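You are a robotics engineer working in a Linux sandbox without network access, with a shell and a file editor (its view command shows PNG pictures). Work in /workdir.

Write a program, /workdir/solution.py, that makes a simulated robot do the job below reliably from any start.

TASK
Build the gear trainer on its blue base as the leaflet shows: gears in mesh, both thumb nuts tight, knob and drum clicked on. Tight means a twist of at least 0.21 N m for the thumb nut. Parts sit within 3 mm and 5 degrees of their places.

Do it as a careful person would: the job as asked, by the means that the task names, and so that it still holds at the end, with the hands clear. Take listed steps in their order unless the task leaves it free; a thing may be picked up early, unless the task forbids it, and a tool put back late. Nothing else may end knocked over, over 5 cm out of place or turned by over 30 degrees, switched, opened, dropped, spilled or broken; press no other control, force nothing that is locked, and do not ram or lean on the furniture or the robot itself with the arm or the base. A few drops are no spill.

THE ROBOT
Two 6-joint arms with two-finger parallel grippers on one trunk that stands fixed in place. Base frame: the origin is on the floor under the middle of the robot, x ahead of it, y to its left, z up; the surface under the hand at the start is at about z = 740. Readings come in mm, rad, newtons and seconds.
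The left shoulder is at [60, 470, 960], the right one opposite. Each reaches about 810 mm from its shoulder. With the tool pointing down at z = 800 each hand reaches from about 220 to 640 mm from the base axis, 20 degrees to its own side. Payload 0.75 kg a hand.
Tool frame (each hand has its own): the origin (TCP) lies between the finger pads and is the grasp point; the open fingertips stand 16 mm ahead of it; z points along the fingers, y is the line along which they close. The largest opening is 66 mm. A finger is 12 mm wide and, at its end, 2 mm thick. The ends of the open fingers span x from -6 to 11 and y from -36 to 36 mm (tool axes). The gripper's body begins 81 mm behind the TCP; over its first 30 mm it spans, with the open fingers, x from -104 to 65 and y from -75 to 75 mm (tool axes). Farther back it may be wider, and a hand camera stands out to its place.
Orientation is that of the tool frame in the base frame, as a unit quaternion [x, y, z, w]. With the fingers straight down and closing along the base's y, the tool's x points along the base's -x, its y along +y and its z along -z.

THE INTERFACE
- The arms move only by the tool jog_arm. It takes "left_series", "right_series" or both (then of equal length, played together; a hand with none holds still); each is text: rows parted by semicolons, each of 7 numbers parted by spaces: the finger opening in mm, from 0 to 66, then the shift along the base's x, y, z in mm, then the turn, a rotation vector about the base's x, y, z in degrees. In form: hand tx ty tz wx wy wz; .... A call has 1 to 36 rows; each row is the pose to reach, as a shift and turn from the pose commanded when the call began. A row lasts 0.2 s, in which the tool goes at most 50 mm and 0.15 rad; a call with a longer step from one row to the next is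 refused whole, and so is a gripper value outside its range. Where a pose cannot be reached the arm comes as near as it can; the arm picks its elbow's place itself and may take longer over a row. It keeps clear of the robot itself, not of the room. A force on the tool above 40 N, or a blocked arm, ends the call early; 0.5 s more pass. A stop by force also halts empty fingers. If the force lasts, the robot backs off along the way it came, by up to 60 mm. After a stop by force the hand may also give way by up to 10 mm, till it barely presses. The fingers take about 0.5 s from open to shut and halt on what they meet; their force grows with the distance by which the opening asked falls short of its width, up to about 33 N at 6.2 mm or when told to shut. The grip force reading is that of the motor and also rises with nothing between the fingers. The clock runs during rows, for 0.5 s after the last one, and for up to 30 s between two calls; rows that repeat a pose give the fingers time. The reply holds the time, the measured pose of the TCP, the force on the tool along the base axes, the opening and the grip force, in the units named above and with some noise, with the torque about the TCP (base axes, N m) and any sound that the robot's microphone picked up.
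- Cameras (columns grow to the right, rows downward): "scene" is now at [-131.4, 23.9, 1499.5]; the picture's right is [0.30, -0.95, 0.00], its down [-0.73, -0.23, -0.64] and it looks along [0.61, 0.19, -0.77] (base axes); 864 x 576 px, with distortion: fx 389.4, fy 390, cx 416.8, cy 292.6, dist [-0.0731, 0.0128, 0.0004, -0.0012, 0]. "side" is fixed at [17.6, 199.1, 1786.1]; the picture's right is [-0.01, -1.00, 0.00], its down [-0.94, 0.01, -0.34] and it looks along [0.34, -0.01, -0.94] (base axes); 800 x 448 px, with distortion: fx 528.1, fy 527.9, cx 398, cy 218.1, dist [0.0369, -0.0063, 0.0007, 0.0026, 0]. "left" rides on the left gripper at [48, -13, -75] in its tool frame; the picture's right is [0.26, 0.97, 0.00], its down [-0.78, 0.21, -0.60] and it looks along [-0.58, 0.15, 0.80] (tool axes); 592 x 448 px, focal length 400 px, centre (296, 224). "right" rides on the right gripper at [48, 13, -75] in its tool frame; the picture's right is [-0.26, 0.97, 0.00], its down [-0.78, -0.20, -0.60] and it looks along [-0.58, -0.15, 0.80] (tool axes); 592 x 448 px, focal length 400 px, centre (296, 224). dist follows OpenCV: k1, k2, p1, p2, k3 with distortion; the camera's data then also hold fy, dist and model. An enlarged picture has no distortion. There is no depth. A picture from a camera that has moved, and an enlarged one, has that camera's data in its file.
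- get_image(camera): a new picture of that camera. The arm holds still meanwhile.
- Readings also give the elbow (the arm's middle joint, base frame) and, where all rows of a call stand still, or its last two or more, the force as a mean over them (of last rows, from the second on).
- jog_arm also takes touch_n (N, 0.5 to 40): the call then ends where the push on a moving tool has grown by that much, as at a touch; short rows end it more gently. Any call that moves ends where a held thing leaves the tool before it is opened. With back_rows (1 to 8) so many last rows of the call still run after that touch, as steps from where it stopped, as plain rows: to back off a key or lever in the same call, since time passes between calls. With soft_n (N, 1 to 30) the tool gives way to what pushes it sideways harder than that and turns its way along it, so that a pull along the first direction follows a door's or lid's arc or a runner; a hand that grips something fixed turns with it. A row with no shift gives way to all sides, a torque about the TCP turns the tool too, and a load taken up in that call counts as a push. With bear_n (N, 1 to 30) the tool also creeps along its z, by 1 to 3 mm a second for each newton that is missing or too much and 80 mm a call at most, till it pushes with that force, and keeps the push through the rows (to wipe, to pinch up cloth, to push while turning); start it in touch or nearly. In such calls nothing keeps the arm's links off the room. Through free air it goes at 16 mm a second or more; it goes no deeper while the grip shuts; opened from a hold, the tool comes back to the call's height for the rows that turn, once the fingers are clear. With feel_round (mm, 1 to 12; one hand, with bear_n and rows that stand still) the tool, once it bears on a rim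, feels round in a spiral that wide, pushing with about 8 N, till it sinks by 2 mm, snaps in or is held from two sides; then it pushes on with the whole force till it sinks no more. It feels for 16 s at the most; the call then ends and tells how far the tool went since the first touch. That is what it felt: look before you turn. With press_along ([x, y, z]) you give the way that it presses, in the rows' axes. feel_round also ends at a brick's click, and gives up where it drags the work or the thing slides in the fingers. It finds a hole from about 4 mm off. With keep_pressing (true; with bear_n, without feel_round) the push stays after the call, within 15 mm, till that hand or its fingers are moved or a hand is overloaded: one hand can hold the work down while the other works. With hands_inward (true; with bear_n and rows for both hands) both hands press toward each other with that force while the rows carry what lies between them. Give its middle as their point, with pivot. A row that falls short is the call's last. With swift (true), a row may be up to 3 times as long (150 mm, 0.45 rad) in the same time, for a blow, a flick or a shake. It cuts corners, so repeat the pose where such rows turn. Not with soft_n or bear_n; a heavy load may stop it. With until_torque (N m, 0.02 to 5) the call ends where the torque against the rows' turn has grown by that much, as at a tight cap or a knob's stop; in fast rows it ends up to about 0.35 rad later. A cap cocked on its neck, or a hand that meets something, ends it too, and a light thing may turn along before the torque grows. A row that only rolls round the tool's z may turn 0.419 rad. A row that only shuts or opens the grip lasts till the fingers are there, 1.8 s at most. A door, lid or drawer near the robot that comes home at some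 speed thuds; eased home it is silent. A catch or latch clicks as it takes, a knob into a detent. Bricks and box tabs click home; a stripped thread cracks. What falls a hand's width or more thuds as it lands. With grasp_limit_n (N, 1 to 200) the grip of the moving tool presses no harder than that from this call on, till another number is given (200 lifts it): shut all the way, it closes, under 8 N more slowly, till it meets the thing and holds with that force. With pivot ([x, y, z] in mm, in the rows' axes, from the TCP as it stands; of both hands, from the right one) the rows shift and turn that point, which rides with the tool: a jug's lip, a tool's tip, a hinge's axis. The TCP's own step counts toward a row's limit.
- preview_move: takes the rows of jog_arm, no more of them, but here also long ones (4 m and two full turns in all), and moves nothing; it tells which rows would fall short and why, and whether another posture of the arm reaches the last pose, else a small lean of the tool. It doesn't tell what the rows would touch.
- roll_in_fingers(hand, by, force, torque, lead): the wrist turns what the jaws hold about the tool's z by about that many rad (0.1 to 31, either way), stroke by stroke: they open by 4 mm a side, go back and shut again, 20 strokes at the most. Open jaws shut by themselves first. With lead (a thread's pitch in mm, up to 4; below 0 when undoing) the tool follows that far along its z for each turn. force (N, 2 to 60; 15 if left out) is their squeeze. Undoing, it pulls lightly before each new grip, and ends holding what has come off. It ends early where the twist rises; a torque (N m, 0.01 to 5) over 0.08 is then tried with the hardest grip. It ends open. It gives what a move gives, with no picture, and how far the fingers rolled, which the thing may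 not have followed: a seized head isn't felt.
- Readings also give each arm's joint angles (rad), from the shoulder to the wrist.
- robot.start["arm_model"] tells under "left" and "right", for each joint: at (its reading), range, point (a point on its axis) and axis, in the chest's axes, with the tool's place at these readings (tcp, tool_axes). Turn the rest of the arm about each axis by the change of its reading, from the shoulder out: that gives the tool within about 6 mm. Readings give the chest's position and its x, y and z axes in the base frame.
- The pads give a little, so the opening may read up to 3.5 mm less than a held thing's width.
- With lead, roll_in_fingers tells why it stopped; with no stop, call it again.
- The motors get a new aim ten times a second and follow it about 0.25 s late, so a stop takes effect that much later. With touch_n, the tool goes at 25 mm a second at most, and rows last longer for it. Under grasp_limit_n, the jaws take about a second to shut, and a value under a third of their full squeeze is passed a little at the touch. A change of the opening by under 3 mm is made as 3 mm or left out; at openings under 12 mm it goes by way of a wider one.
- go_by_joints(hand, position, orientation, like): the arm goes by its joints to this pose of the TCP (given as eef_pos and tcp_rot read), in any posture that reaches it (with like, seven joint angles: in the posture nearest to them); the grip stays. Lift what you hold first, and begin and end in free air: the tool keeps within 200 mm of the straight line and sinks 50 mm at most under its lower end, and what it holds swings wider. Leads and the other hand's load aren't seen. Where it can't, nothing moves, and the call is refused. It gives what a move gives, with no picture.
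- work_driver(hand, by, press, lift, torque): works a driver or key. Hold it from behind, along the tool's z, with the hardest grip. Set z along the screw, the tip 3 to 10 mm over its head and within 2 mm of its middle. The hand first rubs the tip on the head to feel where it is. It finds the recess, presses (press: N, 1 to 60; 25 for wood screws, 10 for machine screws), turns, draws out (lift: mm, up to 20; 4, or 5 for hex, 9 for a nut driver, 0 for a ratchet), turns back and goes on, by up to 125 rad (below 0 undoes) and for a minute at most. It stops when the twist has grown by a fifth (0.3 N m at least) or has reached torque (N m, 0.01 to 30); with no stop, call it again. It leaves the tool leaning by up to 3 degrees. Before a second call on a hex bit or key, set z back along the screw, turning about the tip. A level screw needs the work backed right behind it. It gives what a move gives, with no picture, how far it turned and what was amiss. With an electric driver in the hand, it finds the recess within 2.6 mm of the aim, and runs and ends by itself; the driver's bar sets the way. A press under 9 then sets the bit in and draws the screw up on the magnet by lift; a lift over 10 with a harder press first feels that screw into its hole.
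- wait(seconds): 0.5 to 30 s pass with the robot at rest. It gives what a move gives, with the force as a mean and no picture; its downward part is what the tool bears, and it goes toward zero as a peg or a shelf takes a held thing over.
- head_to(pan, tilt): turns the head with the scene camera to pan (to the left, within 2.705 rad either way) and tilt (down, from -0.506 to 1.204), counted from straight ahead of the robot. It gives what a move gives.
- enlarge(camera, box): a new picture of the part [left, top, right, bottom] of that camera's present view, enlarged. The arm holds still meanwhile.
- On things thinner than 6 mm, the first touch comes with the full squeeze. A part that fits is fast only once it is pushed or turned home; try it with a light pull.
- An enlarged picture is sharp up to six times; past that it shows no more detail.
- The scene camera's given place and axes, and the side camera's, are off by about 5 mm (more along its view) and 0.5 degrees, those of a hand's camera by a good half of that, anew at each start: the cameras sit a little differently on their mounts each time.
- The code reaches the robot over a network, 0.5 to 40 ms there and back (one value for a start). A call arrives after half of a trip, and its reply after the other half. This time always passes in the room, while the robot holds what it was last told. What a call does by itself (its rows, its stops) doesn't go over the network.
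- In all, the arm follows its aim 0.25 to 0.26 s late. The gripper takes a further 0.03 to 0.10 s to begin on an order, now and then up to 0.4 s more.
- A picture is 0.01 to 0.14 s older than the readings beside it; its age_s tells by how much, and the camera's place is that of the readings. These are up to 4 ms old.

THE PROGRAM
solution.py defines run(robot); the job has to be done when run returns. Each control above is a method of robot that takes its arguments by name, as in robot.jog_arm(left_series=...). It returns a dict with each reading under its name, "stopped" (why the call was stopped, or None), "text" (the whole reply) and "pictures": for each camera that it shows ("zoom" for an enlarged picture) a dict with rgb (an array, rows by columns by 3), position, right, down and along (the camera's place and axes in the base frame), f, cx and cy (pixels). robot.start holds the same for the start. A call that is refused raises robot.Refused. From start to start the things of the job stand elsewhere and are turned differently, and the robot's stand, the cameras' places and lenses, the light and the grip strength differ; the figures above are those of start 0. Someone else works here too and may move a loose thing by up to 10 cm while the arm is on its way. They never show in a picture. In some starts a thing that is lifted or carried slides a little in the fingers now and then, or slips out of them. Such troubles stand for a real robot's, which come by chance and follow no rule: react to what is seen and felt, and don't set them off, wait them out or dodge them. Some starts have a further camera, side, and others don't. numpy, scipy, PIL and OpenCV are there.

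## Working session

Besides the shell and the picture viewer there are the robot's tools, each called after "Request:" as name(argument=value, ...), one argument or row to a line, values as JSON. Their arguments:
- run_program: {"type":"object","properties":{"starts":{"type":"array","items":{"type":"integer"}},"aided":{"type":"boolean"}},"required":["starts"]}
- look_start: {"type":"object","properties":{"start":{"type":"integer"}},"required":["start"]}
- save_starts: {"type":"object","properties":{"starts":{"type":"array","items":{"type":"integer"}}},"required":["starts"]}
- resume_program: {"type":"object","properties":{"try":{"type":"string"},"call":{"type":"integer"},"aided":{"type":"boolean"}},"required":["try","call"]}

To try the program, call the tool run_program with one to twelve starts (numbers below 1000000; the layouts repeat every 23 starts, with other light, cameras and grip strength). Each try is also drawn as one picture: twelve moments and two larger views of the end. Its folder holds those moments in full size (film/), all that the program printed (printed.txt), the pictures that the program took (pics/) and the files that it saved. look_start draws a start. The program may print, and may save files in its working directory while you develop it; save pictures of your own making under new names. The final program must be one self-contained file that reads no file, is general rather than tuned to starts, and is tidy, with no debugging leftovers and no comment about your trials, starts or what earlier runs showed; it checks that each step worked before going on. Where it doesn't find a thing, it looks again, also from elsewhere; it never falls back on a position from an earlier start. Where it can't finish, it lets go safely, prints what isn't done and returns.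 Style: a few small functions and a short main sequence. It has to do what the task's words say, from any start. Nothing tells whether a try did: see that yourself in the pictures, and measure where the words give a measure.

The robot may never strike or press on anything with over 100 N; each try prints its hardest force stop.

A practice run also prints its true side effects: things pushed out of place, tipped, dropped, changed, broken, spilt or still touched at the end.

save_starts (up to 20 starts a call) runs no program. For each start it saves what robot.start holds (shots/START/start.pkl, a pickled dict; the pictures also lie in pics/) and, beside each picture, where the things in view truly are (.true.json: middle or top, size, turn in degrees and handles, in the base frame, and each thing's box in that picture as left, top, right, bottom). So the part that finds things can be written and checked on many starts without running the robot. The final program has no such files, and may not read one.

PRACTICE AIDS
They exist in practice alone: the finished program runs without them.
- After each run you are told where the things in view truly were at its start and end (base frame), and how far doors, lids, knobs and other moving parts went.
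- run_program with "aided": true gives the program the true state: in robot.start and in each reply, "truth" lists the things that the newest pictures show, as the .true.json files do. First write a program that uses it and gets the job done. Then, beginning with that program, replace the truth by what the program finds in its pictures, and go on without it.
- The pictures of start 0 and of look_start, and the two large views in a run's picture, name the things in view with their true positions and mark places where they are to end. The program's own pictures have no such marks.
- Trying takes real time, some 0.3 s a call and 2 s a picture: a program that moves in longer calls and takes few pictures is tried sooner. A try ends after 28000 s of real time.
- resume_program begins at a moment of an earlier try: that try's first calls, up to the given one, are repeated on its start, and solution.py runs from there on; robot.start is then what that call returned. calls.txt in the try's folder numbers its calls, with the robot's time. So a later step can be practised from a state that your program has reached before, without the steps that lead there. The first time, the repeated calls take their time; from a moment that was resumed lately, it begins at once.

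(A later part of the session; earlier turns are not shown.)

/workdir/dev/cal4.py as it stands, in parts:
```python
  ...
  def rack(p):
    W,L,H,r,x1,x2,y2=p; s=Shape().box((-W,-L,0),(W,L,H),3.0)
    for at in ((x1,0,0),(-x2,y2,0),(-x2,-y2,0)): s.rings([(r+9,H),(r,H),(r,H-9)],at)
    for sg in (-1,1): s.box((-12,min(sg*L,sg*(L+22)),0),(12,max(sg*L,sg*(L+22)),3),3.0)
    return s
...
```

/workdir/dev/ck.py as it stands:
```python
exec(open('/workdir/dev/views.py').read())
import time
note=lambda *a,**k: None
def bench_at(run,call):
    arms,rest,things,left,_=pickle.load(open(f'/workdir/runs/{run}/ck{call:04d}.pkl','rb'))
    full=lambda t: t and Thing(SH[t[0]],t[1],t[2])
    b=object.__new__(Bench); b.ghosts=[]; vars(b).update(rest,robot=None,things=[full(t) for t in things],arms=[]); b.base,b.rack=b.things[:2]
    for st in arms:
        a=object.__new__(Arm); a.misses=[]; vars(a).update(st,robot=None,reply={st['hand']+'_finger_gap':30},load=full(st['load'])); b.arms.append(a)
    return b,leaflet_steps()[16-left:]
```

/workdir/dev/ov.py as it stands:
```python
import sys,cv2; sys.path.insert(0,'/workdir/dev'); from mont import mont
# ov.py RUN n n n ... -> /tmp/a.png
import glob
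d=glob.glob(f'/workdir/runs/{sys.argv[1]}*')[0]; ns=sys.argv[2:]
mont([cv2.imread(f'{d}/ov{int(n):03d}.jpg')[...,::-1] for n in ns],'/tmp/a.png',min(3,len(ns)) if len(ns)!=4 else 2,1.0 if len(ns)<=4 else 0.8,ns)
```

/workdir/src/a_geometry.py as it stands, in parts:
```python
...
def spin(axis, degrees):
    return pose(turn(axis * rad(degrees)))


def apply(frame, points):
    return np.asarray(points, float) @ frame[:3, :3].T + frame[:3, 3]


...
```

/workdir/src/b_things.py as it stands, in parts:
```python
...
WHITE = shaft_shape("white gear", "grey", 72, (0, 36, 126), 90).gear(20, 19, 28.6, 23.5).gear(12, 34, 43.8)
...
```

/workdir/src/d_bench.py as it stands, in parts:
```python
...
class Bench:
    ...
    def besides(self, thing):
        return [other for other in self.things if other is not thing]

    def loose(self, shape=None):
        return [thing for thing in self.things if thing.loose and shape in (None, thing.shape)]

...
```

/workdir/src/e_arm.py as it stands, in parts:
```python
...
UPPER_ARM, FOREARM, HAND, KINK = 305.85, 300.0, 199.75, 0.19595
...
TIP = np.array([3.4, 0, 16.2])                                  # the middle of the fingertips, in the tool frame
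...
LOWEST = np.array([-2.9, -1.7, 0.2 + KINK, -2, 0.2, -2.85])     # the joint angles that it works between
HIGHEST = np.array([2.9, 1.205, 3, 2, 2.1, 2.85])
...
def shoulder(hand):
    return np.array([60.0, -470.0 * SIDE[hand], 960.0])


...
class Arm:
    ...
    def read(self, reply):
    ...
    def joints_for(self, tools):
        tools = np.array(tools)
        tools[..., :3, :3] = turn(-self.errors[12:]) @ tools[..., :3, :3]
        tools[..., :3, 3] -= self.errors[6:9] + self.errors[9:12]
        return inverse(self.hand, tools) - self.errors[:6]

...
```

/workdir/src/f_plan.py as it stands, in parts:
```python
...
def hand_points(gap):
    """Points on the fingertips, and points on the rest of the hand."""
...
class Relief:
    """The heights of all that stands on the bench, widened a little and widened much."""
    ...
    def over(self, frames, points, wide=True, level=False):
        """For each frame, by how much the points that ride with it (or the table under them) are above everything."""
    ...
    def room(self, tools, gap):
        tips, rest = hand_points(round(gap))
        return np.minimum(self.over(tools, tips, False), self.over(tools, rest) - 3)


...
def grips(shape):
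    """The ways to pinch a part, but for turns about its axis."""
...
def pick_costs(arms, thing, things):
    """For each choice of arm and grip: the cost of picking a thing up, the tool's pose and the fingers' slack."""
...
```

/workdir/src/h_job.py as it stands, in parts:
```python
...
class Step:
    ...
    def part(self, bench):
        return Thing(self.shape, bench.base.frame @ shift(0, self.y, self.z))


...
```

```bash
cd /workdir; cat > /tmp/p7.py <<'EOF'
exec(open('/workdir/dev/ck.py').read())
np.set_printoptions(precision=2,suppress=True,linewidth=200)
for run,call in (('040_start41',104),('043_start64',102),('043_start87',107),('043_start110',114)):
    b,todo=bench_at(run,call); part=todo[0].part(b); t=b.loose(WHITE)[0]; arm=b.arms[0]
    print(run,t.heart,t.frame[:3,2],t.tilt,'low',apply(t.frame,t.shape.corners)[:,2].min(),'err',np.degrees(arm.errors[:6]),arm.errors[6:9])
    relief=Relief(b.besides(t))
    rows=[]
    for g in grips(WHITE):
        fr=t.frame@spin(Z,np.degrees(np.arctan2(-t.frame[2,0],t.frame[2,1])))
        degs=np.arange(0,360,5)
        tools=np.array([fr@spin(Z,d)@g.tool for d in degs])
        q=arm.joints_for(tools); room=relief.room(tools,g.width+9)
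        wrist=norm(tools[:,:3,3]-HAND*tools[:,:3,2]-shoulder('left')-arm.errors[6:9],axis=1)
        for d,T,j,r,w in zip(degs,tools,q,room,wrist):
            ok=((j>LOWEST)&(j<HIGHEST))
            if w<612 and r>-3 and T[2,2]<0: rows.append((w,d,apply(g.tool,TIP),T[2,1],T[2,2],r,j,ok.all()))
    for w,d,tip,yz,zz,r,j,ok in rows[:30]: print('  wrist %.0f turn %d'%(w,d),'tip',tip,'yz %.2f zz %.2f room %.1f'%(yz,zz,r),j,ok)
EOF
python /tmp/p7.py; python dev/ov.py 043_start64 44 46 49 51
```

```text
040_start41 [703.74  87.7  767.16] [0.59 0.02 0.81] 35.83466022922676 low 739.8566408478733 err [-0.03 -0.1  -0.3  -0.83 -1.98 -2.44] [ -9.76 -10.37  -3.76]
  wrist 589 turn 165 tip [ 0.    3.94 61.94] yz -0.15 zz -0.42 room -2.5 [ 0.59  1.26  0.68 -1.28  0.34  1.64] False
  wrist 596 turn 170 tip [ 0.    3.94 61.94] yz -0.10 zz -0.43 room -0.4 [ 0.61  1.32  0.56 -1.15  0.48  1.49] False
  wrist 605 turn 175 tip [ 0.    3.94 61.94] yz -0.05 zz -0.43 room 1.5 [ 0.64  1.44  0.3  -1.    0.65  1.29] False
  wrist 583 turn 150 tip [ 0.    3.99 61.38] yz -0.29 zz -0.43 room -2.8 [ 0.49  1.22  0.76  0.91  0.12 -0.55] False
  wrist 584 turn 155 tip [ 0.    3.99 61.38] yz -0.25 zz -0.46 room 0.1 [ 0.52  1.22  0.73 -0.41  0.14  0.77] False
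  wrist 588 turn 160 tip [ 0.    3.99 61.38] yz -0.20 zz -0.48 room 2.7 [ 0.55  1.24  0.69 -0.76  0.25  1.12] False
  wrist 594 turn 165 tip [ 0.    3.99 61.38] yz -0.15 zz -0.49 room 5.2 [ 0.58  1.27  0.6  -0.83  0.39  1.18] False
  wrist 601 turn 170 tip [ 0.    3.99 61.38] yz -0.10 zz -0.50 room 7.3 [ 0.6   1.35  0.44 -0.82  0.54  1.15] False
  wrist 611 turn 175 tip [ 0.    3.99 61.38] yz -0.05 zz -0.51 room 9.2 [ 0.63  1.41  0.3  -0.83  0.69  1.13] False
  wrist 593 turn 140 tip [ 0.  4. 61.] yz -0.38 zz -0.45 room -1.7 [ 0.42  1.28  0.62  1.11  0.39 -0.76] False
  wrist 590 turn 145 tip [ 0.  4. 61.] yz -0.34 zz -0.48 room 1.7 [ 0.45  1.25  0.65  0.87  0.31 -0.52] False
  wrist 590 turn 150 tip [ 0.  4. 61.] yz -0.29 zz -0.51 room 4.9 [ 0.48  1.24  0.66  0.45  0.27 -0.1 ] False
  wrist 592 turn 155 tip [ 0.  4. 61.] yz -0.25 zz -0.53 room 7.9 [ 0.51  1.24  0.63 -0.02  0.29  0.38] False
  wrist 596 turn 160 tip [ 0.  4. 61.] yz -0.20 zz -0.55 room 10.6 [ 0.54  1.27  0.57 -0.34  0.38  0.7 ] False
  wrist 601 turn 165 tip [ 0.  4. 61.] yz -0.15 zz -0.57 room 13.1 [ 0.57  1.32  0.45 -0.49  0.51  0.84] False
  wrist 609 turn 170 tip [ 0.  4. 61.] yz -0.10 zz -0.58 room 15.3 [ 0.59  1.39  0.3  -0.57  0.66  0.9 ] False
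  wrist 606 turn 135 tip [ 0.    3.99 60.62] yz -0.41 zz -0.48 room 2.0 [ 0.38  1.42  0.3   0.89  0.64 -0.51] False
  wrist 602 turn 140 tip [ 0.    3.99 60.62] yz -0.38 zz -0.52 room 5.7 [ 0.41  1.35  0.42  0.78  0.55 -0.42] False
  wrist 600 turn 145 tip [ 0.    3.99 60.62] yz -0.34 zz -0.55 room 9.3 [ 0.44  1.31  0.49  0.59  0.48 -0.24] False
  wrist 599 turn 150 tip [ 0.    3.99 60.62] yz -0.29 zz -0.58 room 12.6 [0.47 1.3  0.49 0.33 0.46 0.02] False
  wrist 601 turn 155 tip [ 0.    3.99 60.62] yz -0.25 zz -0.60 room 15.7 [0.5  1.31 0.45 0.07 0.49 0.29] False
  wrist 605 turn 160 tip [ 0.    3.99 60.62] yz -0.20 zz -0.62 room 18.6 [ 0.53  1.36  0.33 -0.14  0.6   0.5 ] False
  wrist 610 turn 165 tip [ 0.    3.99 60.62] yz -0.15 zz -0.63 room 21.1 [ 0.56  1.37  0.3  -0.3   0.67  0.66] False
  wrist 611 turn 145 tip [ 0.    3.94 60.06] yz -0.34 zz -0.61 room 16.8 [ 0.43  1.38  0.3   0.47  0.67 -0.11] False
  wrist 610 turn 150 tip [ 0.    3.94 60.06] yz -0.29 zz -0.64 room 20.2 [0.46 1.37 0.3  0.29 0.67 0.08] False
  wrist 612 turn 155 tip [ 0.    3.94 60.06] yz -0.25 zz -0.66 room 23.4 [0.49 1.36 0.3  0.11 0.68 0.26] False
  wrist 609 turn 320 tip [-0.   -3.94 60.06] yz 0.38 zz -0.58 room 0.9 [0.41 1.4  0.3  0.65 0.69 2.86] False
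  wrist 606 turn 325 tip [-0.   -3.94 60.06] yz 0.34 zz -0.61 room 5.6 [0.43 1.39 0.3  0.47 0.66 3.03] False
  wrist 606 turn 330 tip [-0.   -3.94 60.06] yz 0.29 zz -0.64 room 9.9 [ 0.46  1.38  0.3   0.29  0.66 -3.06] False
  wrist 608 turn 335 tip [-0.   -3.94 60.06] yz 0.25 zz -0.66 room 13.8 [ 0.49  1.37  0.3   0.1   0.67 -2.88] False
043_start64 [718.86  88.74 767.09] [0.59 0.02 0.81] 36.172406038649605 low 739.756813322952 err [-0.16  0.   -0.23 -0.93 -2.12 -2.21] [  4.42 -11.7   -2.09]
  wrist 589 turn 165 tip [ 0.    3.94 61.94] yz -0.15 zz -0.42 room -1.9 [ 0.58  1.27  0.67 -1.26  0.35  1.61] False
  wrist 597 turn 170 tip [ 0.    3.94 61.94] yz -0.10 zz -0.43 room 0.2 [ 0.61  1.32  0.55 -1.13  0.49  1.47] False
  wrist 606 turn 175 tip [ 0.    3.94 61.94] yz -0.05 zz -0.44 room 2.1 [ 0.64  1.44  0.3  -0.99  0.65  1.29] False
  wrist 583 turn 150 tip [ 0.    3.99 61.38] yz -0.30 zz -0.44 room -2.2 [ 0.49  1.22  0.75  0.83  0.12 -0.47] False
  wrist 585 turn 155 tip [ 0.    3.99 61.38] yz -0.25 zz -0.46 room 0.7 [ 0.52  1.22  0.73 -0.42  0.15  0.79] False
  wrist 589 turn 160 tip [ 0.    3.99 61.38] yz -0.20 zz -0.48 room 3.3 [ 0.55  1.24  0.68 -0.75  0.27  1.11] False
  wrist 594 turn 165 tip [ 0.    3.99 61.38] yz -0.15 zz -0.50 room 5.8 [ 0.58  1.28  0.59 -0.82  0.4   1.17] False
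  wrist 602 turn 170 tip [ 0.    3.99 61.38] yz -0.10 zz -0.51 room 7.9 [ 0.6   1.36  0.42 -0.8   0.56  1.13] False
  wrist 611 turn 175 tip [ 0.    3.99 61.38] yz -0.05 zz -0.52 room 9.9 [ 0.63  1.41  0.3  -0.82  0.7   1.13] False
  wrist 593 turn 140 tip [ 0.  4. 61.] yz -0.38 zz -0.45 room -1.2 [ 0.42  1.28  0.62  1.1   0.39 -0.74] False
  wrist 591 turn 145 tip [ 0.  4. 61.] yz -0.34 zz -0.48 room 2.2 [ 0.45  1.25  0.65  0.85  0.31 -0.5 ] False
  wrist 590 turn 150 tip [ 0.  4. 61.] yz -0.30 zz -0.51 room 5.4 [ 0.48  1.24  0.65  0.43  0.28 -0.07] False
  wrist 592 turn 155 tip [ 0.  4. 61.] yz -0.25 zz -0.53 room 8.4 [ 0.51  1.25  0.63 -0.04  0.3   0.4 ] False
  wrist 596 turn 160 tip [ 0.  4. 61.] yz -0.20 zz -0.55 room 11.2 [ 0.54  1.27  0.56 -0.34  0.39  0.7 ] False
  wrist 602 turn 165 tip [ 0.  4. 61.] yz -0.15 zz -0.57 room 13.7 [ 0.57  1.33  0.43 -0.48  0.53  0.84] False
  wrist 609 turn 170 tip [ 0.  4. 61.] yz -0.10 zz -0.58 room 16.0 [ 0.59  1.39  0.3  -0.57  0.67  0.9 ] False
  wrist 606 turn 135 tip [ 0.    3.99 60.62] yz -0.42 zz -0.49 room 2.5 [ 0.38  1.42  0.3   0.88  0.64 -0.51] False
  wrist 602 turn 140 tip [ 0.    3.99 60.62] yz -0.38 zz -0.52 room 6.3 [ 0.41  1.35  0.42  0.77  0.55 -0.41] False
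  wrist 600 turn 145 tip [ 0.    3.99 60.62] yz -0.34 zz -0.55 room 9.8 [ 0.44  1.31  0.48  0.58  0.49 -0.22] False
  wrist 600 turn 150 tip [ 0.    3.99 60.62] yz -0.30 zz -0.58 room 13.2 [0.47 1.3  0.49 0.32 0.47 0.04] False
  wrist 601 turn 155 tip [ 0.    3.99 60.62] yz -0.25 zz -0.60 room 16.3 [0.5  1.31 0.44 0.06 0.51 0.3 ] False
  wrist 605 turn 160 tip [ 0.    3.99 60.62] yz -0.20 zz -0.62 room 19.2 [ 0.53  1.38  0.3  -0.14  0.62  0.5 ] False
  wrist 611 turn 165 tip [ 0.    3.99 60.62] yz -0.15 zz -0.64 room 21.7 [ 0.55  1.37  0.3  -0.31  0.67  0.66] False
  wrist 611 turn 145 tip [ 0.    3.94 60.06] yz -0.34 zz -0.62 room 17.3 [ 0.43  1.38  0.3   0.47  0.67 -0.1 ] False
  wrist 611 turn 150 tip [ 0.    3.94 60.06] yz -0.30 zz -0.64 room 20.8 [0.46 1.37 0.3  0.28 0.67 0.08] False
  wrist 609 turn 320 tip [-0.   -3.94 60.06] yz 0.38 zz -0.59 room 1.9 [0.41 1.4  0.3  0.64 0.69 2.86] False
  wrist 607 turn 325 tip [-0.   -3.94 60.06] yz 0.34 zz -0.62 room 6.6 [0.43 1.39 0.3  0.47 0.67 3.04] False
  wrist 606 turn 330 tip [-0.   -3.94 60.06] yz 0.30 zz -0.64 room 10.9 [ 0.46  1.38  0.3   0.28  0.66 -3.06] False
  wrist 608 turn 335 tip [-0.   -3.94 60.06] yz 0.25 zz -0.67 room 14.8 [ 0.49  1.37  0.3   0.1   0.68 -2.87] False
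  wrist 612 turn 340 tip [-0.   -3.94 60.06] yz 0.20 zz -0.69 room 18.3 [ 0.52  1.36  0.3  -0.07  0.71 -2.71] False
043_start87 [699.17  90.67 766.57] [0.57 0.02 0.82] 34.6002739483213 low 738.9091641067664 err [ 0.06 -0.02 -0.08 -0.95 -2.26 -2.11] [-13.45  -8.01  -1.43]
  wrist 594 turn 170 tip [ 0.    3.94 61.94] yz -0.10 zz -0.41 room -2.2 [ 0.61  1.31  0.59 -1.26  0.47  1.59] False
  wrist 603 turn 175 tip [ 0.    3.94 61.94] yz -0.05 zz -0.41 room -0.4 [ 0.64  1.41  0.38 -1.1   0.62  1.4 ] False
  wrist 582 turn 155 tip [ 0.    3.99 61.38] yz -0.24 zz -0.44 room -1.5 [ 0.52  1.22  0.76 -0.79  0.12  1.14] False
  wrist 586 turn 160 tip [ 0.    3.99 61.38] yz -0.19 zz -0.46 room 1.0 [ 0.55  1.23  0.72 -0.97  0.24  1.32] False
  wrist 591 turn 165 tip [ 0.    3.99 61.38] yz -0.15 zz -0.47 room 3.4 [ 0.58  1.26  0.64 -0.97  0.37  1.31] False
  wrist 599 turn 170 tip [ 0.    3.99 61.38] yz -0.10 zz -0.49 room 5.5 [ 0.61  1.32  0.5  -0.92  0.52  1.26] False
  wrist 608 turn 175 tip [ 0.    3.99 61.38] yz -0.05 zz -0.49 room 7.3 [ 0.63  1.42  0.3  -0.87  0.68  1.17] False
  wrist 587 turn 145 tip [ 0.  4. 61.] yz -0.33 zz -0.47 room 0.2 [ 0.45  1.24  0.69  1.    0.28 -0.66] False
  wrist 587 turn 150 tip [ 0.  4. 61.] yz -0.28 zz -0.49 room 3.3 [ 0.48  1.23  0.7   0.52  0.22 -0.17] False
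  wrist 589 turn 155 tip [ 0.  4. 61.] yz -0.24 zz -0.51 room 6.2 [ 0.51  1.23  0.67 -0.09  0.25  0.43] False
  wrist 592 turn 160 tip [ 0.  4. 61.] yz -0.19 zz -0.53 room 8.9 [ 0.54  1.25  0.62 -0.44  0.34  0.79] False
  wrist 598 turn 165 tip [ 0.  4. 61.] yz -0.15 zz -0.55 room 11.3 [ 0.57  1.29  0.52 -0.59  0.47  0.93] False
  wrist 606 turn 170 tip [ 0.  4. 61.] yz -0.10 zz -0.56 room 13.5 [ 0.6   1.4   0.3  -0.61  0.65  0.94] False
  wrist 609 turn 130 tip [ 0.    3.99 60.62] yz -0.43 zz -0.44 room -2.9 [ 0.36  1.44  0.3   1.06  0.69 -0.7 ] False
  wrist 603 turn 135 tip [ 0.    3.99 60.62] yz -0.40 zz -0.47 room 0.8 [ 0.38  1.38  0.39  0.97  0.6  -0.62] False
  wrist 599 turn 140 tip [ 0.    3.99 60.62] yz -0.37 zz -0.51 room 4.4 [ 0.41  1.32  0.51  0.86  0.5  -0.53] False
  wrist 596 turn 145 tip [ 0.    3.99 60.62] yz -0.33 zz -0.54 room 7.8 [ 0.44  1.28  0.55  0.66  0.43 -0.32] False
  wrist 596 turn 150 tip [ 0.    3.99 60.62] yz -0.28 zz -0.56 room 11.1 [ 0.47  1.27  0.56  0.36  0.4  -0.02] False
  wrist 597 turn 155 tip [ 0.    3.99 60.62] yz -0.24 zz -0.58 room 14.1 [0.5  1.28 0.53 0.05 0.43 0.3 ] False
  wrist 601 turn 160 tip [ 0.    3.99 60.62] yz -0.19 zz -0.60 room 16.8 [ 0.53  1.31  0.45 -0.19  0.51  0.54] False
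  wrist 607 turn 165 tip [ 0.    3.99 60.62] yz -0.15 zz -0.62 room 19.3 [ 0.56  1.38  0.3  -0.34  0.65  0.68] False
  wrist 609 turn 140 tip [ 0.    3.94 60.06] yz -0.37 zz -0.57 room 11.8 [ 0.41  1.4   0.3   0.65  0.68 -0.3 ] False
  wrist 607 turn 145 tip [ 0.    3.94 60.06] yz -0.33 zz -0.60 room 15.4 [ 0.43  1.39  0.3   0.47  0.65 -0.12] False
  wrist 606 turn 150 tip [ 0.    3.94 60.06] yz -0.28 zz -0.63 room 18.7 [0.46 1.38 0.3  0.28 0.64 0.07] False
  wrist 608 turn 155 tip [ 0.    3.94 60.06] yz -0.24 zz -0.65 room 21.8 [0.49 1.37 0.3  0.09 0.66 0.26] False
  wrist 611 turn 160 tip [ 0.    3.94 60.06] yz -0.19 zz -0.67 room 24.7 [ 0.52  1.36  0.3  -0.08  0.69  0.43] False
  wrist 605 turn 320 tip [-0.   -3.94 60.06] yz 0.37 zz -0.57 room -1.5 [0.41 1.4  0.31 0.66 0.66 2.83] False
  wrist 603 turn 325 tip [-0.   -3.94 60.06] yz 0.33 zz -0.60 room 3.0 [0.44 1.34 0.4  0.51 0.59 2.97] False
  wrist 602 turn 330 tip [-0.   -3.94 60.06] yz 0.28 zz -0.63 room 7.2 [ 0.46  1.33  0.42  0.31  0.57 -3.1 ] False
  wrist 604 turn 335 tip [-0.   -3.94 60.06] yz 0.24 zz -0.65 room 10.9 [ 0.49  1.35  0.36  0.09  0.61 -2.88] False
043_start110 [704.22  93.48 766.88] [0.56 0.01 0.83] 34.33172732017961 low 739.279350965652 err [ 0.07 -0.01 -0.12 -1.   -2.23 -2.17] [-9.14 -4.79 -1.85]
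  wrist 594 turn 170 tip [ 0.    3.94 61.94] yz -0.10 zz -0.40 room -2.5 [ 0.61  1.31  0.59 -1.27  0.47  1.6 ] False
  wrist 603 turn 175 tip [ 0.    3.94 61.94] yz -0.05 zz -0.41 room -0.7 [ 0.64  1.41  0.38 -1.11  0.62  1.41] False
  wrist 582 turn 155 tip [ 0.    3.99 61.38] yz -0.24 zz -0.44 room -1.9 [ 0.52  1.22  0.76 -0.77  0.11  1.12] False
  wrist 586 turn 160 tip [ 0.    3.99 61.38] yz -0.19 zz -0.46 room 0.7 [ 0.55  1.23  0.71 -0.97  0.23  1.32] False
  wrist 591 turn 165 tip [ 0.    3.99 61.38] yz -0.15 zz -0.47 room 3.1 [ 0.58  1.26  0.64 -0.97  0.36  1.31] False
  wrist 599 turn 170 tip [ 0.    3.99 61.38] yz -0.10 zz -0.48 room 5.2 [ 0.6   1.32  0.5  -0.93  0.51  1.26] False
  wrist 608 turn 175 tip [ 0.    3.99 61.38] yz -0.05 zz -0.49 room 7.0 [ 0.63  1.42  0.3  -0.87  0.67  1.17] False
  wrist 588 turn 145 tip [ 0.  4. 61.] yz -0.32 zz -0.46 room -0.1 [ 0.45  1.24  0.69  1.01  0.28 -0.67] False
  wrist 587 turn 150 tip [ 0.  4. 61.] yz -0.28 zz -0.49 room 3.0 [ 0.48  1.23  0.69  0.54  0.23 -0.2 ] False
  wrist 589 turn 155 tip [ 0.  4. 61.] yz -0.24 zz -0.51 room 5.9 [ 0.51  1.23  0.67 -0.06  0.25  0.41] False
  wrist 593 turn 160 tip [ 0.  4. 61.] yz -0.19 zz -0.53 room 8.5 [ 0.54  1.25  0.62 -0.43  0.33  0.78] False
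  wrist 598 turn 165 tip [ 0.  4. 61.] yz -0.15 zz -0.54 room 11.0 [ 0.57  1.29  0.52 -0.58  0.46  0.93] False
  wrist 605 turn 170 tip [ 0.  4. 61.] yz -0.10 zz -0.56 room 13.1 [ 0.59  1.4   0.3  -0.61  0.64  0.93] False
  wrist 604 turn 135 tip [ 0.    3.99 60.62] yz -0.40 zz -0.47 room 0.5 [ 0.38  1.4   0.37  0.96  0.61 -0.61] False
  wrist 599 turn 140 tip [ 0.    3.99 60.62] yz -0.36 zz -0.50 room 4.1 [ 0.41  1.32  0.49  0.86  0.5  -0.53] False
  wrist 597 turn 145 tip [ 0.    3.99 60.62] yz -0.32 zz -0.53 room 7.5 [ 0.44  1.29  0.55  0.66  0.43 -0.33] False
  wrist 596 turn 150 tip [ 0.    3.99 60.62] yz -0.28 zz -0.56 room 10.7 [ 0.47  1.27  0.56  0.37  0.4  -0.03] False
  wrist 598 turn 155 tip [ 0.    3.99 60.62] yz -0.24 zz -0.58 room 13.7 [0.5  1.28 0.53 0.06 0.43 0.29] False
  wrist 601 turn 160 tip [ 0.    3.99 60.62] yz -0.19 zz -0.60 room 16.5 [ 0.53  1.31  0.45 -0.18  0.51  0.53] False
  wrist 607 turn 165 tip [ 0.    3.99 60.62] yz -0.15 zz -0.61 room 19.0 [ 0.56  1.38  0.3  -0.33  0.64  0.67] False
  wrist 610 turn 140 tip [ 0.    3.94 60.06] yz -0.36 zz -0.57 room 11.5 [ 0.4   1.4   0.3   0.66  0.68 -0.31] False
  wrist 607 turn 145 tip [ 0.    3.94 60.06] yz -0.32 zz -0.60 room 15.0 [ 0.43  1.39  0.3   0.48  0.65 -0.13] False
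  wrist 607 turn 150 tip [ 0.    3.94 60.06] yz -0.28 zz -0.62 room 18.4 [0.46 1.38 0.3  0.29 0.64 0.06] False
  wrist 608 turn 155 tip [ 0.    3.94 60.06] yz -0.24 zz -0.65 room 21.5 [0.49 1.37 0.3  0.1  0.65 0.25] False
  wrist 612 turn 160 tip [ 0.    3.94 60.06] yz -0.19 zz -0.67 room 24.3 [ 0.52  1.36  0.3  -0.08  0.68  0.43] False
  wrist 606 turn 320 tip [-0.   -3.94 60.06] yz 0.36 zz -0.57 room -2.0 [0.41 1.4  0.3  0.66 0.67 2.82] False
  wrist 603 turn 325 tip [-0.   -3.94 60.06] yz 0.32 zz -0.60 room 2.5 [0.44 1.35 0.39 0.51 0.6  2.97] False
  wrist 603 turn 330 tip [-0.   -3.94 60.06] yz 0.28 zz -0.62 room 6.7 [0.46 1.33 0.4  0.31 0.58 3.17] False
  wrist 604 turn 335 tip [-0.   -3.94 60.06] yz 0.24 zz -0.65 room 10.4 [ 0.49  1.35  0.35  0.1   0.62 -2.89] False
  wrist 608 turn 340 tip [-0.   -3.94 60.06] yz 0.19 zz -0.67 room 13.8 [ 0.52  1.37  0.3  -0.08  0.68 -2.71] False
```

View /tmp/a.png

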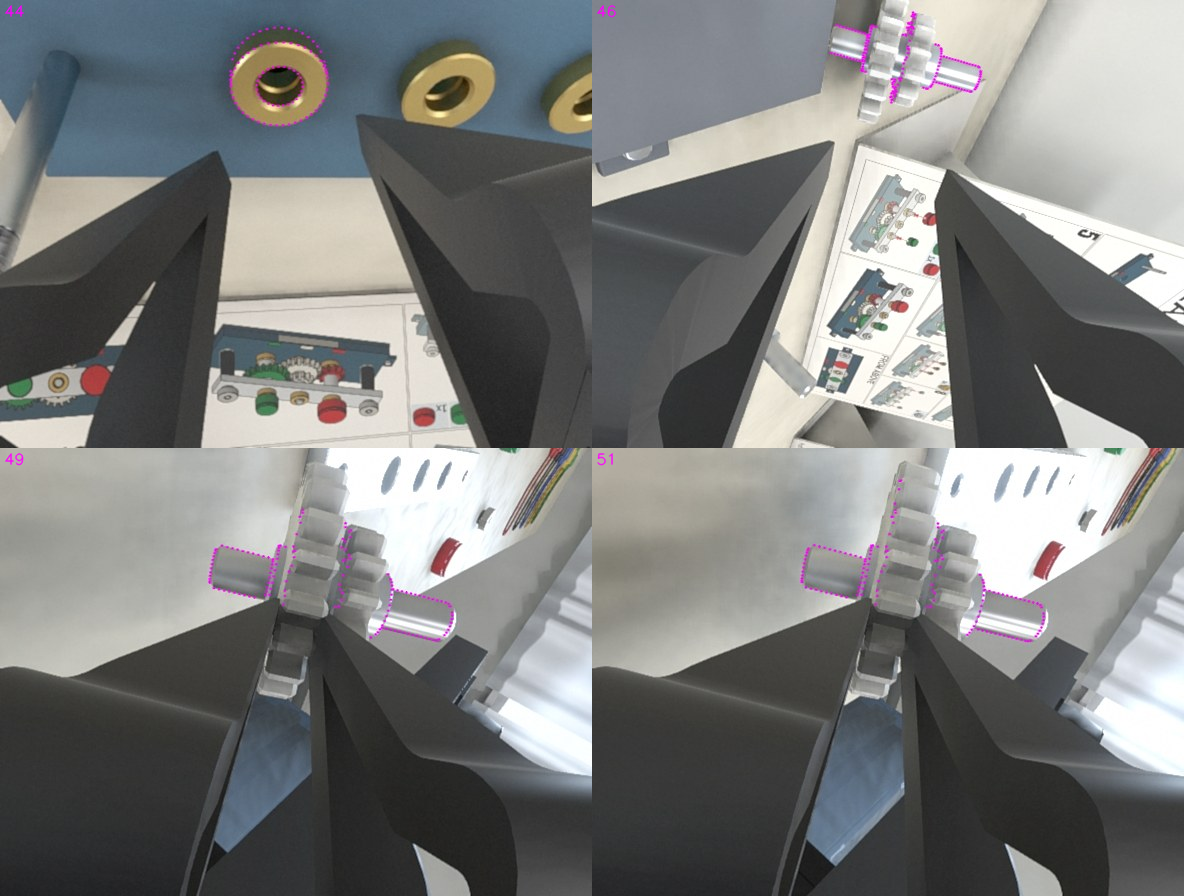

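```bash
cd /workdir; cat > /tmp/p7.py <<'EOF'
exec(open('/workdir/dev/ck.py').read())
np.set_printoptions(precision=2,suppress=True,linewidth=200)
for run,call in (('040_start41',104),('043_start64',102),('043_start87',107),('043_start110',114)):
    b,todo=bench_at(run,call); part=todo[0].part(b); t=b.loose(WHITE)[0]; arm=b.arms[0]
    print(run,t.heart,t.frame[:3,2],t.tilt,'rack',b.rack.heart)
    relief=Relief(b.besides(t))
    for g in grips(WHITE)[-2:]:
        fr=t.frame@spin(Z,np.degrees(np.arctan2(-t.frame[2,0],t.frame[2,1])))
        degs=np.arange(0,360,5)
        tools=np.array([fr@spin(Z,d)@g.tool for d in degs])
        q=arm.joints_for(tools); room=relief.room(tools,g.width+9)
        tips,rest=hand_points(round(g.width+9)); r1=relief.over(tools,tips,False); r2=relief.over(tools,rest)
        wrist=norm(tools[:,:3,3]-HAND*tools[:,:3,2]-shoulder('left')-arm.errors[6:9],axis=1)
        for d,T,j,r,w,a,c in zip(degs,tools,q,room,wrist,r1,r2):
            ok=((j>LOWEST)&(j<HIGHEST))
            if w<610 and T[2,2]<0: print('  wrist %.0f turn %d'%(w,d),'yz %.2f zz %.2f room %.1f (%.0f %.0f)'%(T[2,1],T[2,2],r,a,c),j,ok.all())
    picks,_=pick_costs(b.arms,t,b.things); print('  pick',picks.min())
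EOF
python /tmp/p7.py
```

```text
040_start41 [703.74  87.7  767.16] [0.59 0.02 0.81] 35.83466022922676 rack [593.47 135.68 744.95]
  wrist 597 turn 0 yz 0.81 zz -0.59 room 7.2 (7 10) [ 0.7   1.29  0.55 -0.91  0.77 -0.28] False
  wrist 597 turn 295 yz 0.81 zz -0.25 room -42.9 (-2 -40) [ 0.28  1.43  0.55  1.59  0.9  -2.83] False
  wrist 584 turn 300 yz 0.81 zz -0.29 room -36.9 (-2 -34) [ 0.3   1.32  0.74  1.66  0.8  -2.94] False
  wrist 572 turn 305 yz 0.81 zz -0.34 room -31.2 (-2 -28) [ 0.33  1.24  0.87  1.71  0.69 -3.  ] False
  wrist 563 turn 310 yz 0.81 zz -0.38 room -32.5 (-2 -30) [ 0.36  1.18  0.96  1.77  0.58 -3.05] False
  wrist 556 turn 315 yz 0.81 zz -0.41 room -26.8 (-1 -24) [ 0.39  1.14  1.02  1.82  0.47 -3.1 ] False
  wrist 551 turn 320 yz 0.81 zz -0.45 room -21.4 (0 -18) [0.43 1.11 1.06 1.88 0.36 3.15] False
  wrist 548 turn 325 yz 0.81 zz -0.48 room -16.3 (2 -13) [0.46 1.08 1.08 1.95 0.24 3.1 ] False
  wrist 548 turn 330 yz 0.81 zz -0.51 room -11.5 (3 -8) [0.5  1.07 1.08 2.05 0.12 3.02] False
  wrist 551 turn 335 yz 0.81 zz -0.53 room -7.1 (4 -4) [ 0.54  1.07  1.06 -1.38  0.07  0.19] False
  wrist 556 turn 340 yz 0.81 zz -0.55 room -3.2 (5 -0) [ 0.57  1.08  1.02 -1.14  0.2  -0.04] False
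  wrist 563 turn 345 yz 0.81 zz -0.57 room 0.3 (6 3) [ 0.61  1.1   0.96 -1.07  0.33 -0.09] True
  wrist 572 turn 350 yz 0.81 zz -0.58 room 3.2 (6 6) [ 0.64  1.14  0.87 -1.02  0.46 -0.14] True
  wrist 583 turn 355 yz 0.81 zz -0.58 room 5.7 (7 9) [ 0.67  1.2   0.75 -0.97  0.61 -0.2 ] True
  wrist 601 turn 115 yz -0.81 zz -0.25 room -38.4 (-2 -35) [0.27 1.49 0.44 1.55 0.91 0.37] False
  wrist 588 turn 120 yz -0.81 zz -0.29 room -40.4 (-2 -37) [0.29 1.35 0.69 1.63 0.8  0.24] False
  wrist 576 turn 125 yz -0.81 zz -0.34 room -34.5 (-2 -31) [0.32 1.26 0.83 1.69 0.7  0.16] False
  wrist 566 turn 130 yz -0.81 zz -0.38 room -28.8 (-2 -26) [0.35 1.2  0.93 1.75 0.59 0.11] True
  wrist 558 turn 135 yz -0.81 zz -0.41 room -29.6 (-1 -27) [0.38 1.15 1.   1.8  0.48 0.06] True
  wrist 552 turn 140 yz -0.81 zz -0.45 room -23.9 (-1 -21) [0.42 1.12 1.05 1.86 0.37 0.02] True
  wrist 549 turn 145 yz -0.81 zz -0.48 room -18.5 (1 -15) [ 0.45  1.09  1.08  1.93  0.25 -0.03] True
  wrist 548 turn 150 yz -0.81 zz -0.51 room -13.4 (3 -10) [ 0.49  1.07  1.08  2.04  0.14 -0.12] False
  wrist 550 turn 155 yz -0.81 zz -0.53 room -8.8 (4 -6) [ 0.52  1.07  1.07 -1.63  0.06 -2.71] False
  wrist 554 turn 160 yz -0.81 zz -0.55 room -4.5 (5 -2) [ 0.56  1.08  1.04 -1.19  0.18  3.14] False
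  wrist 560 turn 165 yz -0.81 zz -0.57 room -0.7 (5 2) [ 0.59  1.1   0.98 -1.1   0.31  3.08] False
  wrist 569 turn 170 yz -0.81 zz -0.58 room 2.6 (6 6) [ 0.63  1.13  0.9  -1.05  0.45  3.03] False
  wrist 580 turn 175 yz -0.81 zz -0.58 room 5.4 (7 8) [ 0.66  1.18  0.79 -1.    0.59  2.97] False
  wrist 592 turn 180 yz -0.81 zz -0.59 room 7.2 (7 10) [ 0.69  1.26  0.63 -0.94  0.74  2.91] False
  wrist 606 turn 185 yz -0.81 zz -0.58 room 6.8 (7 10) [ 0.71  1.42  0.3  -0.87  0.94  2.77] False
  pick 25.060948745842317
043_start64 [718.86  88.74 767.09] [0.59 0.02 0.81] 36.172406038649605 rack [608.19 136.16 744.57]
  wrist 598 turn 0 yz 0.81 zz -0.59 room 7.5 (7 11) [ 0.7   1.3   0.53 -0.89  0.79 -0.29] False
  wrist 596 turn 295 yz 0.81 zz -0.25 room -41.9 (-2 -39) [ 0.28  1.42  0.56  1.6   0.9  -2.84] False
  wrist 583 turn 300 yz 0.81 zz -0.30 room -36.0 (-2 -33) [ 0.3   1.31  0.75  1.67  0.79 -2.94] False
  wrist 572 turn 305 yz 0.81 zz -0.34 room -37.5 (-2 -35) [ 0.33  1.24  0.87  1.72  0.69 -3.  ] False
  wrist 563 turn 310 yz 0.81 zz -0.38 room -31.5 (-1 -29) [ 0.36  1.18  0.96  1.77  0.58 -3.05] False
  wrist 556 turn 315 yz 0.81 zz -0.42 room -25.8 (-1 -23) [ 0.39  1.14  1.02  1.83  0.47 -3.1 ] False
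  wrist 551 turn 320 yz 0.81 zz -0.45 room -20.3 (1 -17) [0.43 1.11 1.06 1.88 0.36 3.15] False
  wrist 548 turn 325 yz 0.81 zz -0.48 room -15.2 (2 -12) [0.46 1.08 1.08 1.94 0.24 3.11] False
  wrist 549 turn 330 yz 0.81 zz -0.51 room -10.4 (4 -7) [0.5  1.07 1.08 2.03 0.12 3.04] False
  wrist 551 turn 335 yz 0.81 zz -0.53 room -6.0 (5 -3) [ 0.54  1.07  1.06 -1.26  0.08  0.07] False
  wrist 556 turn 340 yz 0.81 zz -0.55 room -2.1 (6 1) [ 0.57  1.08  1.02 -1.11  0.2  -0.06] True
  wrist 564 turn 345 yz 0.81 zz -0.57 room 1.4 (6 4) [ 0.61  1.11  0.95 -1.05  0.34 -0.11] True
  wrist 573 turn 350 yz 0.81 zz -0.58 room 4.4 (7 7) [ 0.64  1.14  0.86 -1.    0.47 -0.16] True
  wrist 584 turn 355 yz 0.81 zz -0.59 room 6.9 (7 10) [ 0.67  1.2   0.73 -0.95  0.62 -0.21] True
  wrist 601 turn 115 yz -0.81 zz -0.25 room -37.5 (-2 -34) [0.27 1.48 0.46 1.56 0.91 0.36] False
  wrist 587 turn 120 yz -0.81 zz -0.30 room -39.4 (-2 -36) [0.29 1.34 0.7  1.64 0.8  0.23] False
  wrist 575 turn 125 yz -0.81 zz -0.34 room -33.5 (-1 -30) [0.32 1.26 0.84 1.7  0.7  0.16] False
  wrist 565 turn 130 yz -0.81 zz -0.38 room -27.8 (-1 -25) [0.35 1.2  0.94 1.75 0.59 0.11] True
  wrist 558 turn 135 yz -0.81 zz -0.42 room -28.5 (-2 -26) [0.38 1.15 1.   1.81 0.48 0.06] True
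  wrist 552 turn 140 yz -0.81 zz -0.45 room -22.8 (-0 -20) [0.42 1.12 1.05 1.87 0.37 0.02] True
  wrist 549 turn 145 yz -0.81 zz -0.48 room -17.4 (2 -14) [ 0.45  1.09  1.07  1.93  0.25 -0.03] True
  wrist 548 turn 150 yz -0.81 zz -0.51 room -12.3 (3 -9) [ 0.49  1.08  1.08  2.03  0.13 -0.1 ] False
  wrist 550 turn 155 yz -0.81 zz -0.53 room -7.6 (4 -5) [ 0.52  1.07  1.06 -1.43  0.07 -2.91] False
  wrist 554 turn 160 yz -0.81 zz -0.55 room -3.4 (5 -0) [ 0.56  1.08  1.03 -1.15  0.19  3.11] False
  wrist 561 turn 165 yz -0.81 zz -0.57 room 0.4 (6 3) [ 0.59  1.1   0.98 -1.08  0.32  3.06] False
  wrist 570 turn 170 yz -0.81 zz -0.58 room 3.8 (7 7) [ 0.63  1.13  0.89 -1.03  0.46  3.01] False
  wrist 581 turn 175 yz -0.81 zz -0.59 room 6.6 (7 10) [ 0.66  1.18  0.78 -0.98  0.6   2.96] False
  wrist 593 turn 180 yz -0.81 zz -0.59 room 7.5 (7 11) [ 0.69  1.26  0.61 -0.93  0.75  2.89] False
  wrist 608 turn 185 yz -0.81 zz -0.59 room 7.0 (7 10) [ 0.71  1.41  0.3  -0.86  0.95  2.77] False
  pick 25.230458972472892
043_start87 [699.17  90.67 766.57] [0.57 0.02 0.82] 34.6002739483213 rack [588.21 138.24 744.79]
  wrist 595 turn 0 yz 0.82 zz -0.57 room 3.8 (6 7) [ 0.7   1.29  0.58 -0.97  0.76 -0.21] False
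  wrist 609 turn 5 yz 0.82 zz -0.57 room 3.7 (5 7) [ 0.72  1.43  0.3  -0.9   0.95 -0.33] False
  wrist 595 turn 295 yz 0.82 zz -0.24 room -44.8 (-3 -42) [ 0.28  1.42  0.57  1.63  0.9  -2.9 ] False
  wrist 582 turn 300 yz 0.82 zz -0.28 room -39.1 (-3 -36) [ 0.3   1.32  0.76  1.7   0.8  -3.  ] False
  wrist 570 turn 305 yz 0.82 zz -0.33 room -33.6 (-3 -31) [ 0.33  1.24  0.88  1.76  0.7  -3.07] False
  wrist 561 turn 310 yz 0.82 zz -0.37 room -34.8 (-3 -32) [0.36 1.19 0.97 1.83 0.59 3.15] False
  wrist 554 turn 315 yz 0.82 zz -0.40 room -29.3 (-3 -26) [0.39 1.14 1.03 1.91 0.48 3.08] False
  wrist 549 turn 320 yz 0.82 zz -0.43 room -24.0 (-1 -21) [0.43 1.11 1.07 2.   0.37 3.01] False
  wrist 546 turn 325 yz 0.82 zz -0.47 room -19.1 (1 -16) [0.46 1.09 1.09 2.13 0.26 2.9 ] False
  wrist 546 turn 330 yz 0.82 zz -0.49 room -14.5 (2 -11) [0.5  1.08 1.09 2.45 0.15 2.61] False
  wrist 548 turn 335 yz 0.82 zz -0.51 room -10.2 (3 -7) [ 0.54  1.07  1.07 -2.2   0.1   1.  ] False
  wrist 553 turn 340 yz 0.82 zz -0.53 room -6.4 (4 -3) [ 0.57  1.08  1.04 -1.41  0.2   0.22] True
  wrist 561 turn 345 yz 0.82 zz -0.55 room -3.1 (5 -0) [ 0.61  1.11  0.98 -1.22  0.33  0.05] True
  wrist 570 turn 350 yz 0.82 zz -0.56 room -0.2 (5 3) [ 0.64  1.14  0.89 -1.12  0.46 -0.04] True
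  wrist 581 turn 355 yz 0.82 zz -0.57 room 2.2 (6 5) [ 0.67  1.2   0.77 -1.04  0.6  -0.12] True
  wrist 600 turn 115 yz -0.82 zz -0.24 room -40.5 (-3 -38) [0.27 1.47 0.48 1.59 0.91 0.3 ] False
  wrist 586 turn 120 yz -0.82 zz -0.28 room -42.4 (-3 -39) [0.29 1.35 0.71 1.67 0.8  0.17] False
  wrist 574 turn 125 yz -0.82 zz -0.33 room -36.7 (-3 -34) [0.32 1.26 0.85 1.74 0.7  0.09] False
  wrist 564 turn 130 yz -0.82 zz -0.37 room -31.2 (-3 -28) [0.35 1.2  0.95 1.81 0.6  0.02] True
  wrist 556 turn 135 yz -0.82 zz -0.40 room -32.0 (-2 -29) [ 0.38  1.15  1.02  1.89  0.49 -0.04] True
  wrist 550 turn 140 yz -0.82 zz -0.43 room -26.5 (-2 -23) [ 0.42  1.12  1.06  1.98  0.38 -0.12] True
  wrist 547 turn 145 yz -0.82 zz -0.47 room -21.2 (0 -18) [ 0.45  1.09  1.09  2.11  0.27 -0.23] False
  wrist 546 turn 150 yz -0.82 zz -0.49 room -16.3 (2 -13) [ 0.49  1.08  1.1   2.4   0.16 -0.49] False
  wrist 547 turn 155 yz -0.82 zz -0.51 room -11.8 (3 -9) [ 0.53  1.07  1.08 -2.43  0.09 -1.93] False
  wrist 551 turn 160 yz -0.82 zz -0.53 room -7.7 (4 -5) [ 0.56  1.08  1.05 -1.47  0.19 -2.86] False
  wrist 558 turn 165 yz -0.82 zz -0.55 room -4.0 (4 -1) [ 0.6   1.1   1.   -1.26  0.31 -3.06] False
  wrist 567 turn 170 yz -0.82 zz -0.56 room -0.8 (5 2) [ 0.63  1.13  0.92 -1.15  0.44  3.13] False
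  wrist 577 turn 175 yz -0.82 zz -0.57 room 1.9 (6 5) [ 0.66  1.18  0.81 -1.07  0.58  3.05] False
  wrist 590 turn 180 yz -0.82 zz -0.57 room 3.8 (6 7) [ 0.69  1.25  0.66 -1.    0.73  2.97] False
  wrist 604 turn 185 yz -0.82 zz -0.57 room 3.3 (6 6) [ 0.72  1.41  0.34 -0.91  0.93  2.82] False
  pick inf
043_start110 [704.22  93.48 766.88] [0.56 0.01 0.83] 34.33172732017961 rack [593.02 141.13 745.05]
  wrist 594 turn 0 yz 0.83 zz -0.56 room 3.3 (6 6) [ 0.7   1.28  0.59 -0.98  0.75 -0.21] False
  wrist 609 turn 5 yz 0.83 zz -0.56 room 3.3 (6 6) [ 0.72  1.43  0.3  -0.9   0.94 -0.33] False
  wrist 597 turn 295 yz 0.83 zz -0.24 room -45.3 (-2 -42) [ 0.28  1.43  0.55  1.61  0.91 -2.88] False
  wrist 583 turn 300 yz 0.83 zz -0.28 room -39.6 (-2 -37) [ 0.3   1.32  0.75  1.69  0.8  -2.99] False
  wrist 572 turn 305 yz 0.83 zz -0.32 room -34.1 (-2 -31) [ 0.33  1.25  0.87  1.76  0.7  -3.07] False
  wrist 562 turn 310 yz 0.83 zz -0.36 room -35.4 (-2 -32) [0.36 1.19 0.96 1.82 0.59 3.15] False
  wrist 555 turn 315 yz 0.83 zz -0.40 room -29.8 (-3 -27) [0.39 1.14 1.03 1.9  0.48 3.09] False
  wrist 549 turn 320 yz 0.83 zz -0.43 room -24.6 (-1 -22) [0.43 1.11 1.07 1.99 0.37 3.02] False
  wrist 547 turn 325 yz 0.83 zz -0.46 room -19.6 (1 -17) [0.46 1.09 1.09 2.12 0.26 2.9 ] False
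  wrist 546 turn 330 yz 0.83 zz -0.49 room -15.0 (2 -12) [0.5  1.08 1.09 2.42 0.15 2.63] False
  wrist 549 turn 335 yz 0.83 zz -0.51 room -10.8 (3 -8) [ 0.54  1.07  1.07 -2.3   0.1   1.09] False
  wrist 553 turn 340 yz 0.83 zz -0.53 room -7.0 (4 -4) [ 0.57  1.08  1.04 -1.43  0.2   0.24] False
  wrist 561 turn 345 yz 0.83 zz -0.54 room -3.6 (5 -1) [ 0.61  1.11  0.98 -1.23  0.32  0.06] True
  wrist 570 turn 350 yz 0.83 zz -0.56 room -0.7 (5 2) [ 0.64  1.14  0.89 -1.13  0.45 -0.04] True
  wrist 581 turn 355 yz 0.83 zz -0.56 room 1.7 (6 5) [ 0.67  1.2   0.77 -1.05  0.59 -0.12] True
  wrist 601 turn 115 yz -0.83 zz -0.24 room -41.0 (-2 -38) [0.27 1.49 0.44 1.57 0.91 0.32] False
  wrist 587 turn 120 yz -0.83 zz -0.28 room -42.9 (-2 -40) [0.29 1.35 0.69 1.66 0.81 0.18] False
  wrist 575 turn 125 yz -0.83 zz -0.32 room -37.2 (-1 -34) [0.32 1.27 0.84 1.73 0.7  0.1 ] False
  wrist 565 turn 130 yz -0.83 zz -0.36 room -31.7 (-1 -29) [0.35 1.21 0.94 1.8  0.6  0.03] False
  wrist 557 turn 135 yz -0.83 zz -0.40 room -32.5 (-3 -30) [ 0.38  1.16  1.01  1.88  0.49 -0.04] True
  wrist 551 turn 140 yz -0.83 zz -0.43 room -27.0 (-2 -24) [ 0.41  1.12  1.06  1.97  0.38 -0.11] True
  wrist 547 turn 145 yz -0.83 zz -0.46 room -21.8 (-0 -19) [ 0.45  1.1   1.08  2.1   0.27 -0.22] False
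  wrist 546 turn 150 yz -0.83 zz -0.49 room -16.9 (1 -14) [ 0.49  1.08  1.09  2.38  0.16 -0.48] False
  wrist 548 turn 155 yz -0.83 zz -0.51 room -12.4 (3 -9) [ 0.52  1.07  1.08 -2.53  0.09 -1.83] False
  wrist 552 turn 160 yz -0.83 zz -0.53 room -8.3 (4 -5) [ 0.56  1.08  1.05 -1.5   0.18 -2.84] False
  wrist 558 turn 165 yz -0.83 zz -0.54 room -4.6 (5 -2) [ 0.6   1.1   1.   -1.27  0.31 -3.05] False
  wrist 567 turn 170 yz -0.83 zz -0.56 room -1.4 (5 2) [ 0.63  1.13  0.92 -1.16  0.44  3.13] False
  wrist 577 turn 175 yz -0.83 zz -0.56 room 1.4 (5 4) [ 0.66  1.18  0.82 -1.08  0.57  3.06] False
  wrist 590 turn 180 yz -0.83 zz -0.56 room 3.3 (6 6) [ 0.69  1.25  0.66 -1.01  0.72  2.97] False
  wrist 604 turn 185 yz -0.83 zz -0.56 room 2.9 (5 6) [ 0.71  1.4   0.36 -0.92  0.91  2.83] False
  pick inf
```

```bash
cd /workdir; cat dev/reach.py; ls dev exp; nproc; python - <<'EOF'
import json,glob,re
print(open('/workdir/shots/0/pics/000_scene.true.json').read()[:700])
EOF
ls runs/039_start12 | grep -v -E "^ov|^ck"; cat runs/039_start12/printed.txt | head -5
```

```text
# share of headings in which a part on a bare table can't be picked
exec(open('/workdir/dev/ck.py').read())
from multiprocessing import Pool
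b,_=bench_at('034_start162',199)
for a in b.arms: a.errors[:]=0
xs=range(540,781,40); ys=(0,60,120,200,300)
def one(job):
    name,tilt,x,y=job; shape=SH[name]; hs=range(0,360,20) if tilt%180 or shape is BRIDGE else [0]
    return np.mean([np.isinf(pick_cost(b,t:=lying(shape,tilt,h,np.array([x,y,TABLE])),[t])) for h in hs])
only=sys.argv[1:]
with Pool(8) as P:
  for shape in PARTS:
    if only and shape.name not in only: continue
    for tilt in shape.tilts:
        R=np.array(P.map(one,[(shape.name,tilt,x,y) for y in ys for x in xs])).reshape(len(ys),-1)
        print(f'{shape.name:10}{tilt:4}',' | '.join(''.join('.' if r==0 else '#' if r==1 else str(int(r*10)) for r in row) for row in R),flush=True)
print('x',list(xs),'y',ys)
dev:
__pycache__
build.py
cal2.py
cal3.py
cal4.py
cal5.py
calib.py
calib2.py
cam.py
ck.py
colours.py
colours2.py
dbg.py
dbg2.py
ed.py
fallen.py
hooks.py
kin.py
lg.sh
load.py
load0.py
loads.py
mont.py
mount.py
moves.py
nut.py
offline.py
ov.py
parts.py
planoff.py
reach.py
replay.py
res.sh
sagfit.py
scores.py
tau.py
tr.sh
views.py
why.py

exp:
chaos.py
e1.py
e2.py
lean_twist.py
2
{"time_s": 0.0, "things": [{"name": "brass bush", "centre": [346.0, 116.0, 748.0], "size": [26.0, 26.0, 17.0], "yaw": -64.0, "tilt": 0, "foot_top_z": [740.0, 757.0], "box": [437, 334, 449, 346]}, {"name": "brass bush", "centre": [357.0, 585.0, 748.0], "size": [26.0, 26.0, 17.0], "yaw": 105.0, "tilt": 0, "foot_top_z": [740.0, 757.0], "box": [261, 285, 272, 295]}, {"name": "brass bush", "centre": [256.0, 364.0, 748.0], "size": [26.0, 26.0, 17.0], "yaw": -83.0, "tilt": 0, "foot_top_z": [740.0, 757.0], "box": [321, 338, 333, 350]}, {"name": "brass bush", "centre": [583.0, 382.0, 748.0], "size": [26.0, 26.0, 17.0], "yaw": 131.0, "tilt": 0, "foot_top_z": [740.0, 757.0], "box": [368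, 243, 378, 253]
calls.txt
film
film.png
pics
printed.txt
solution.py
Trying again: the bush isn't where it was
```

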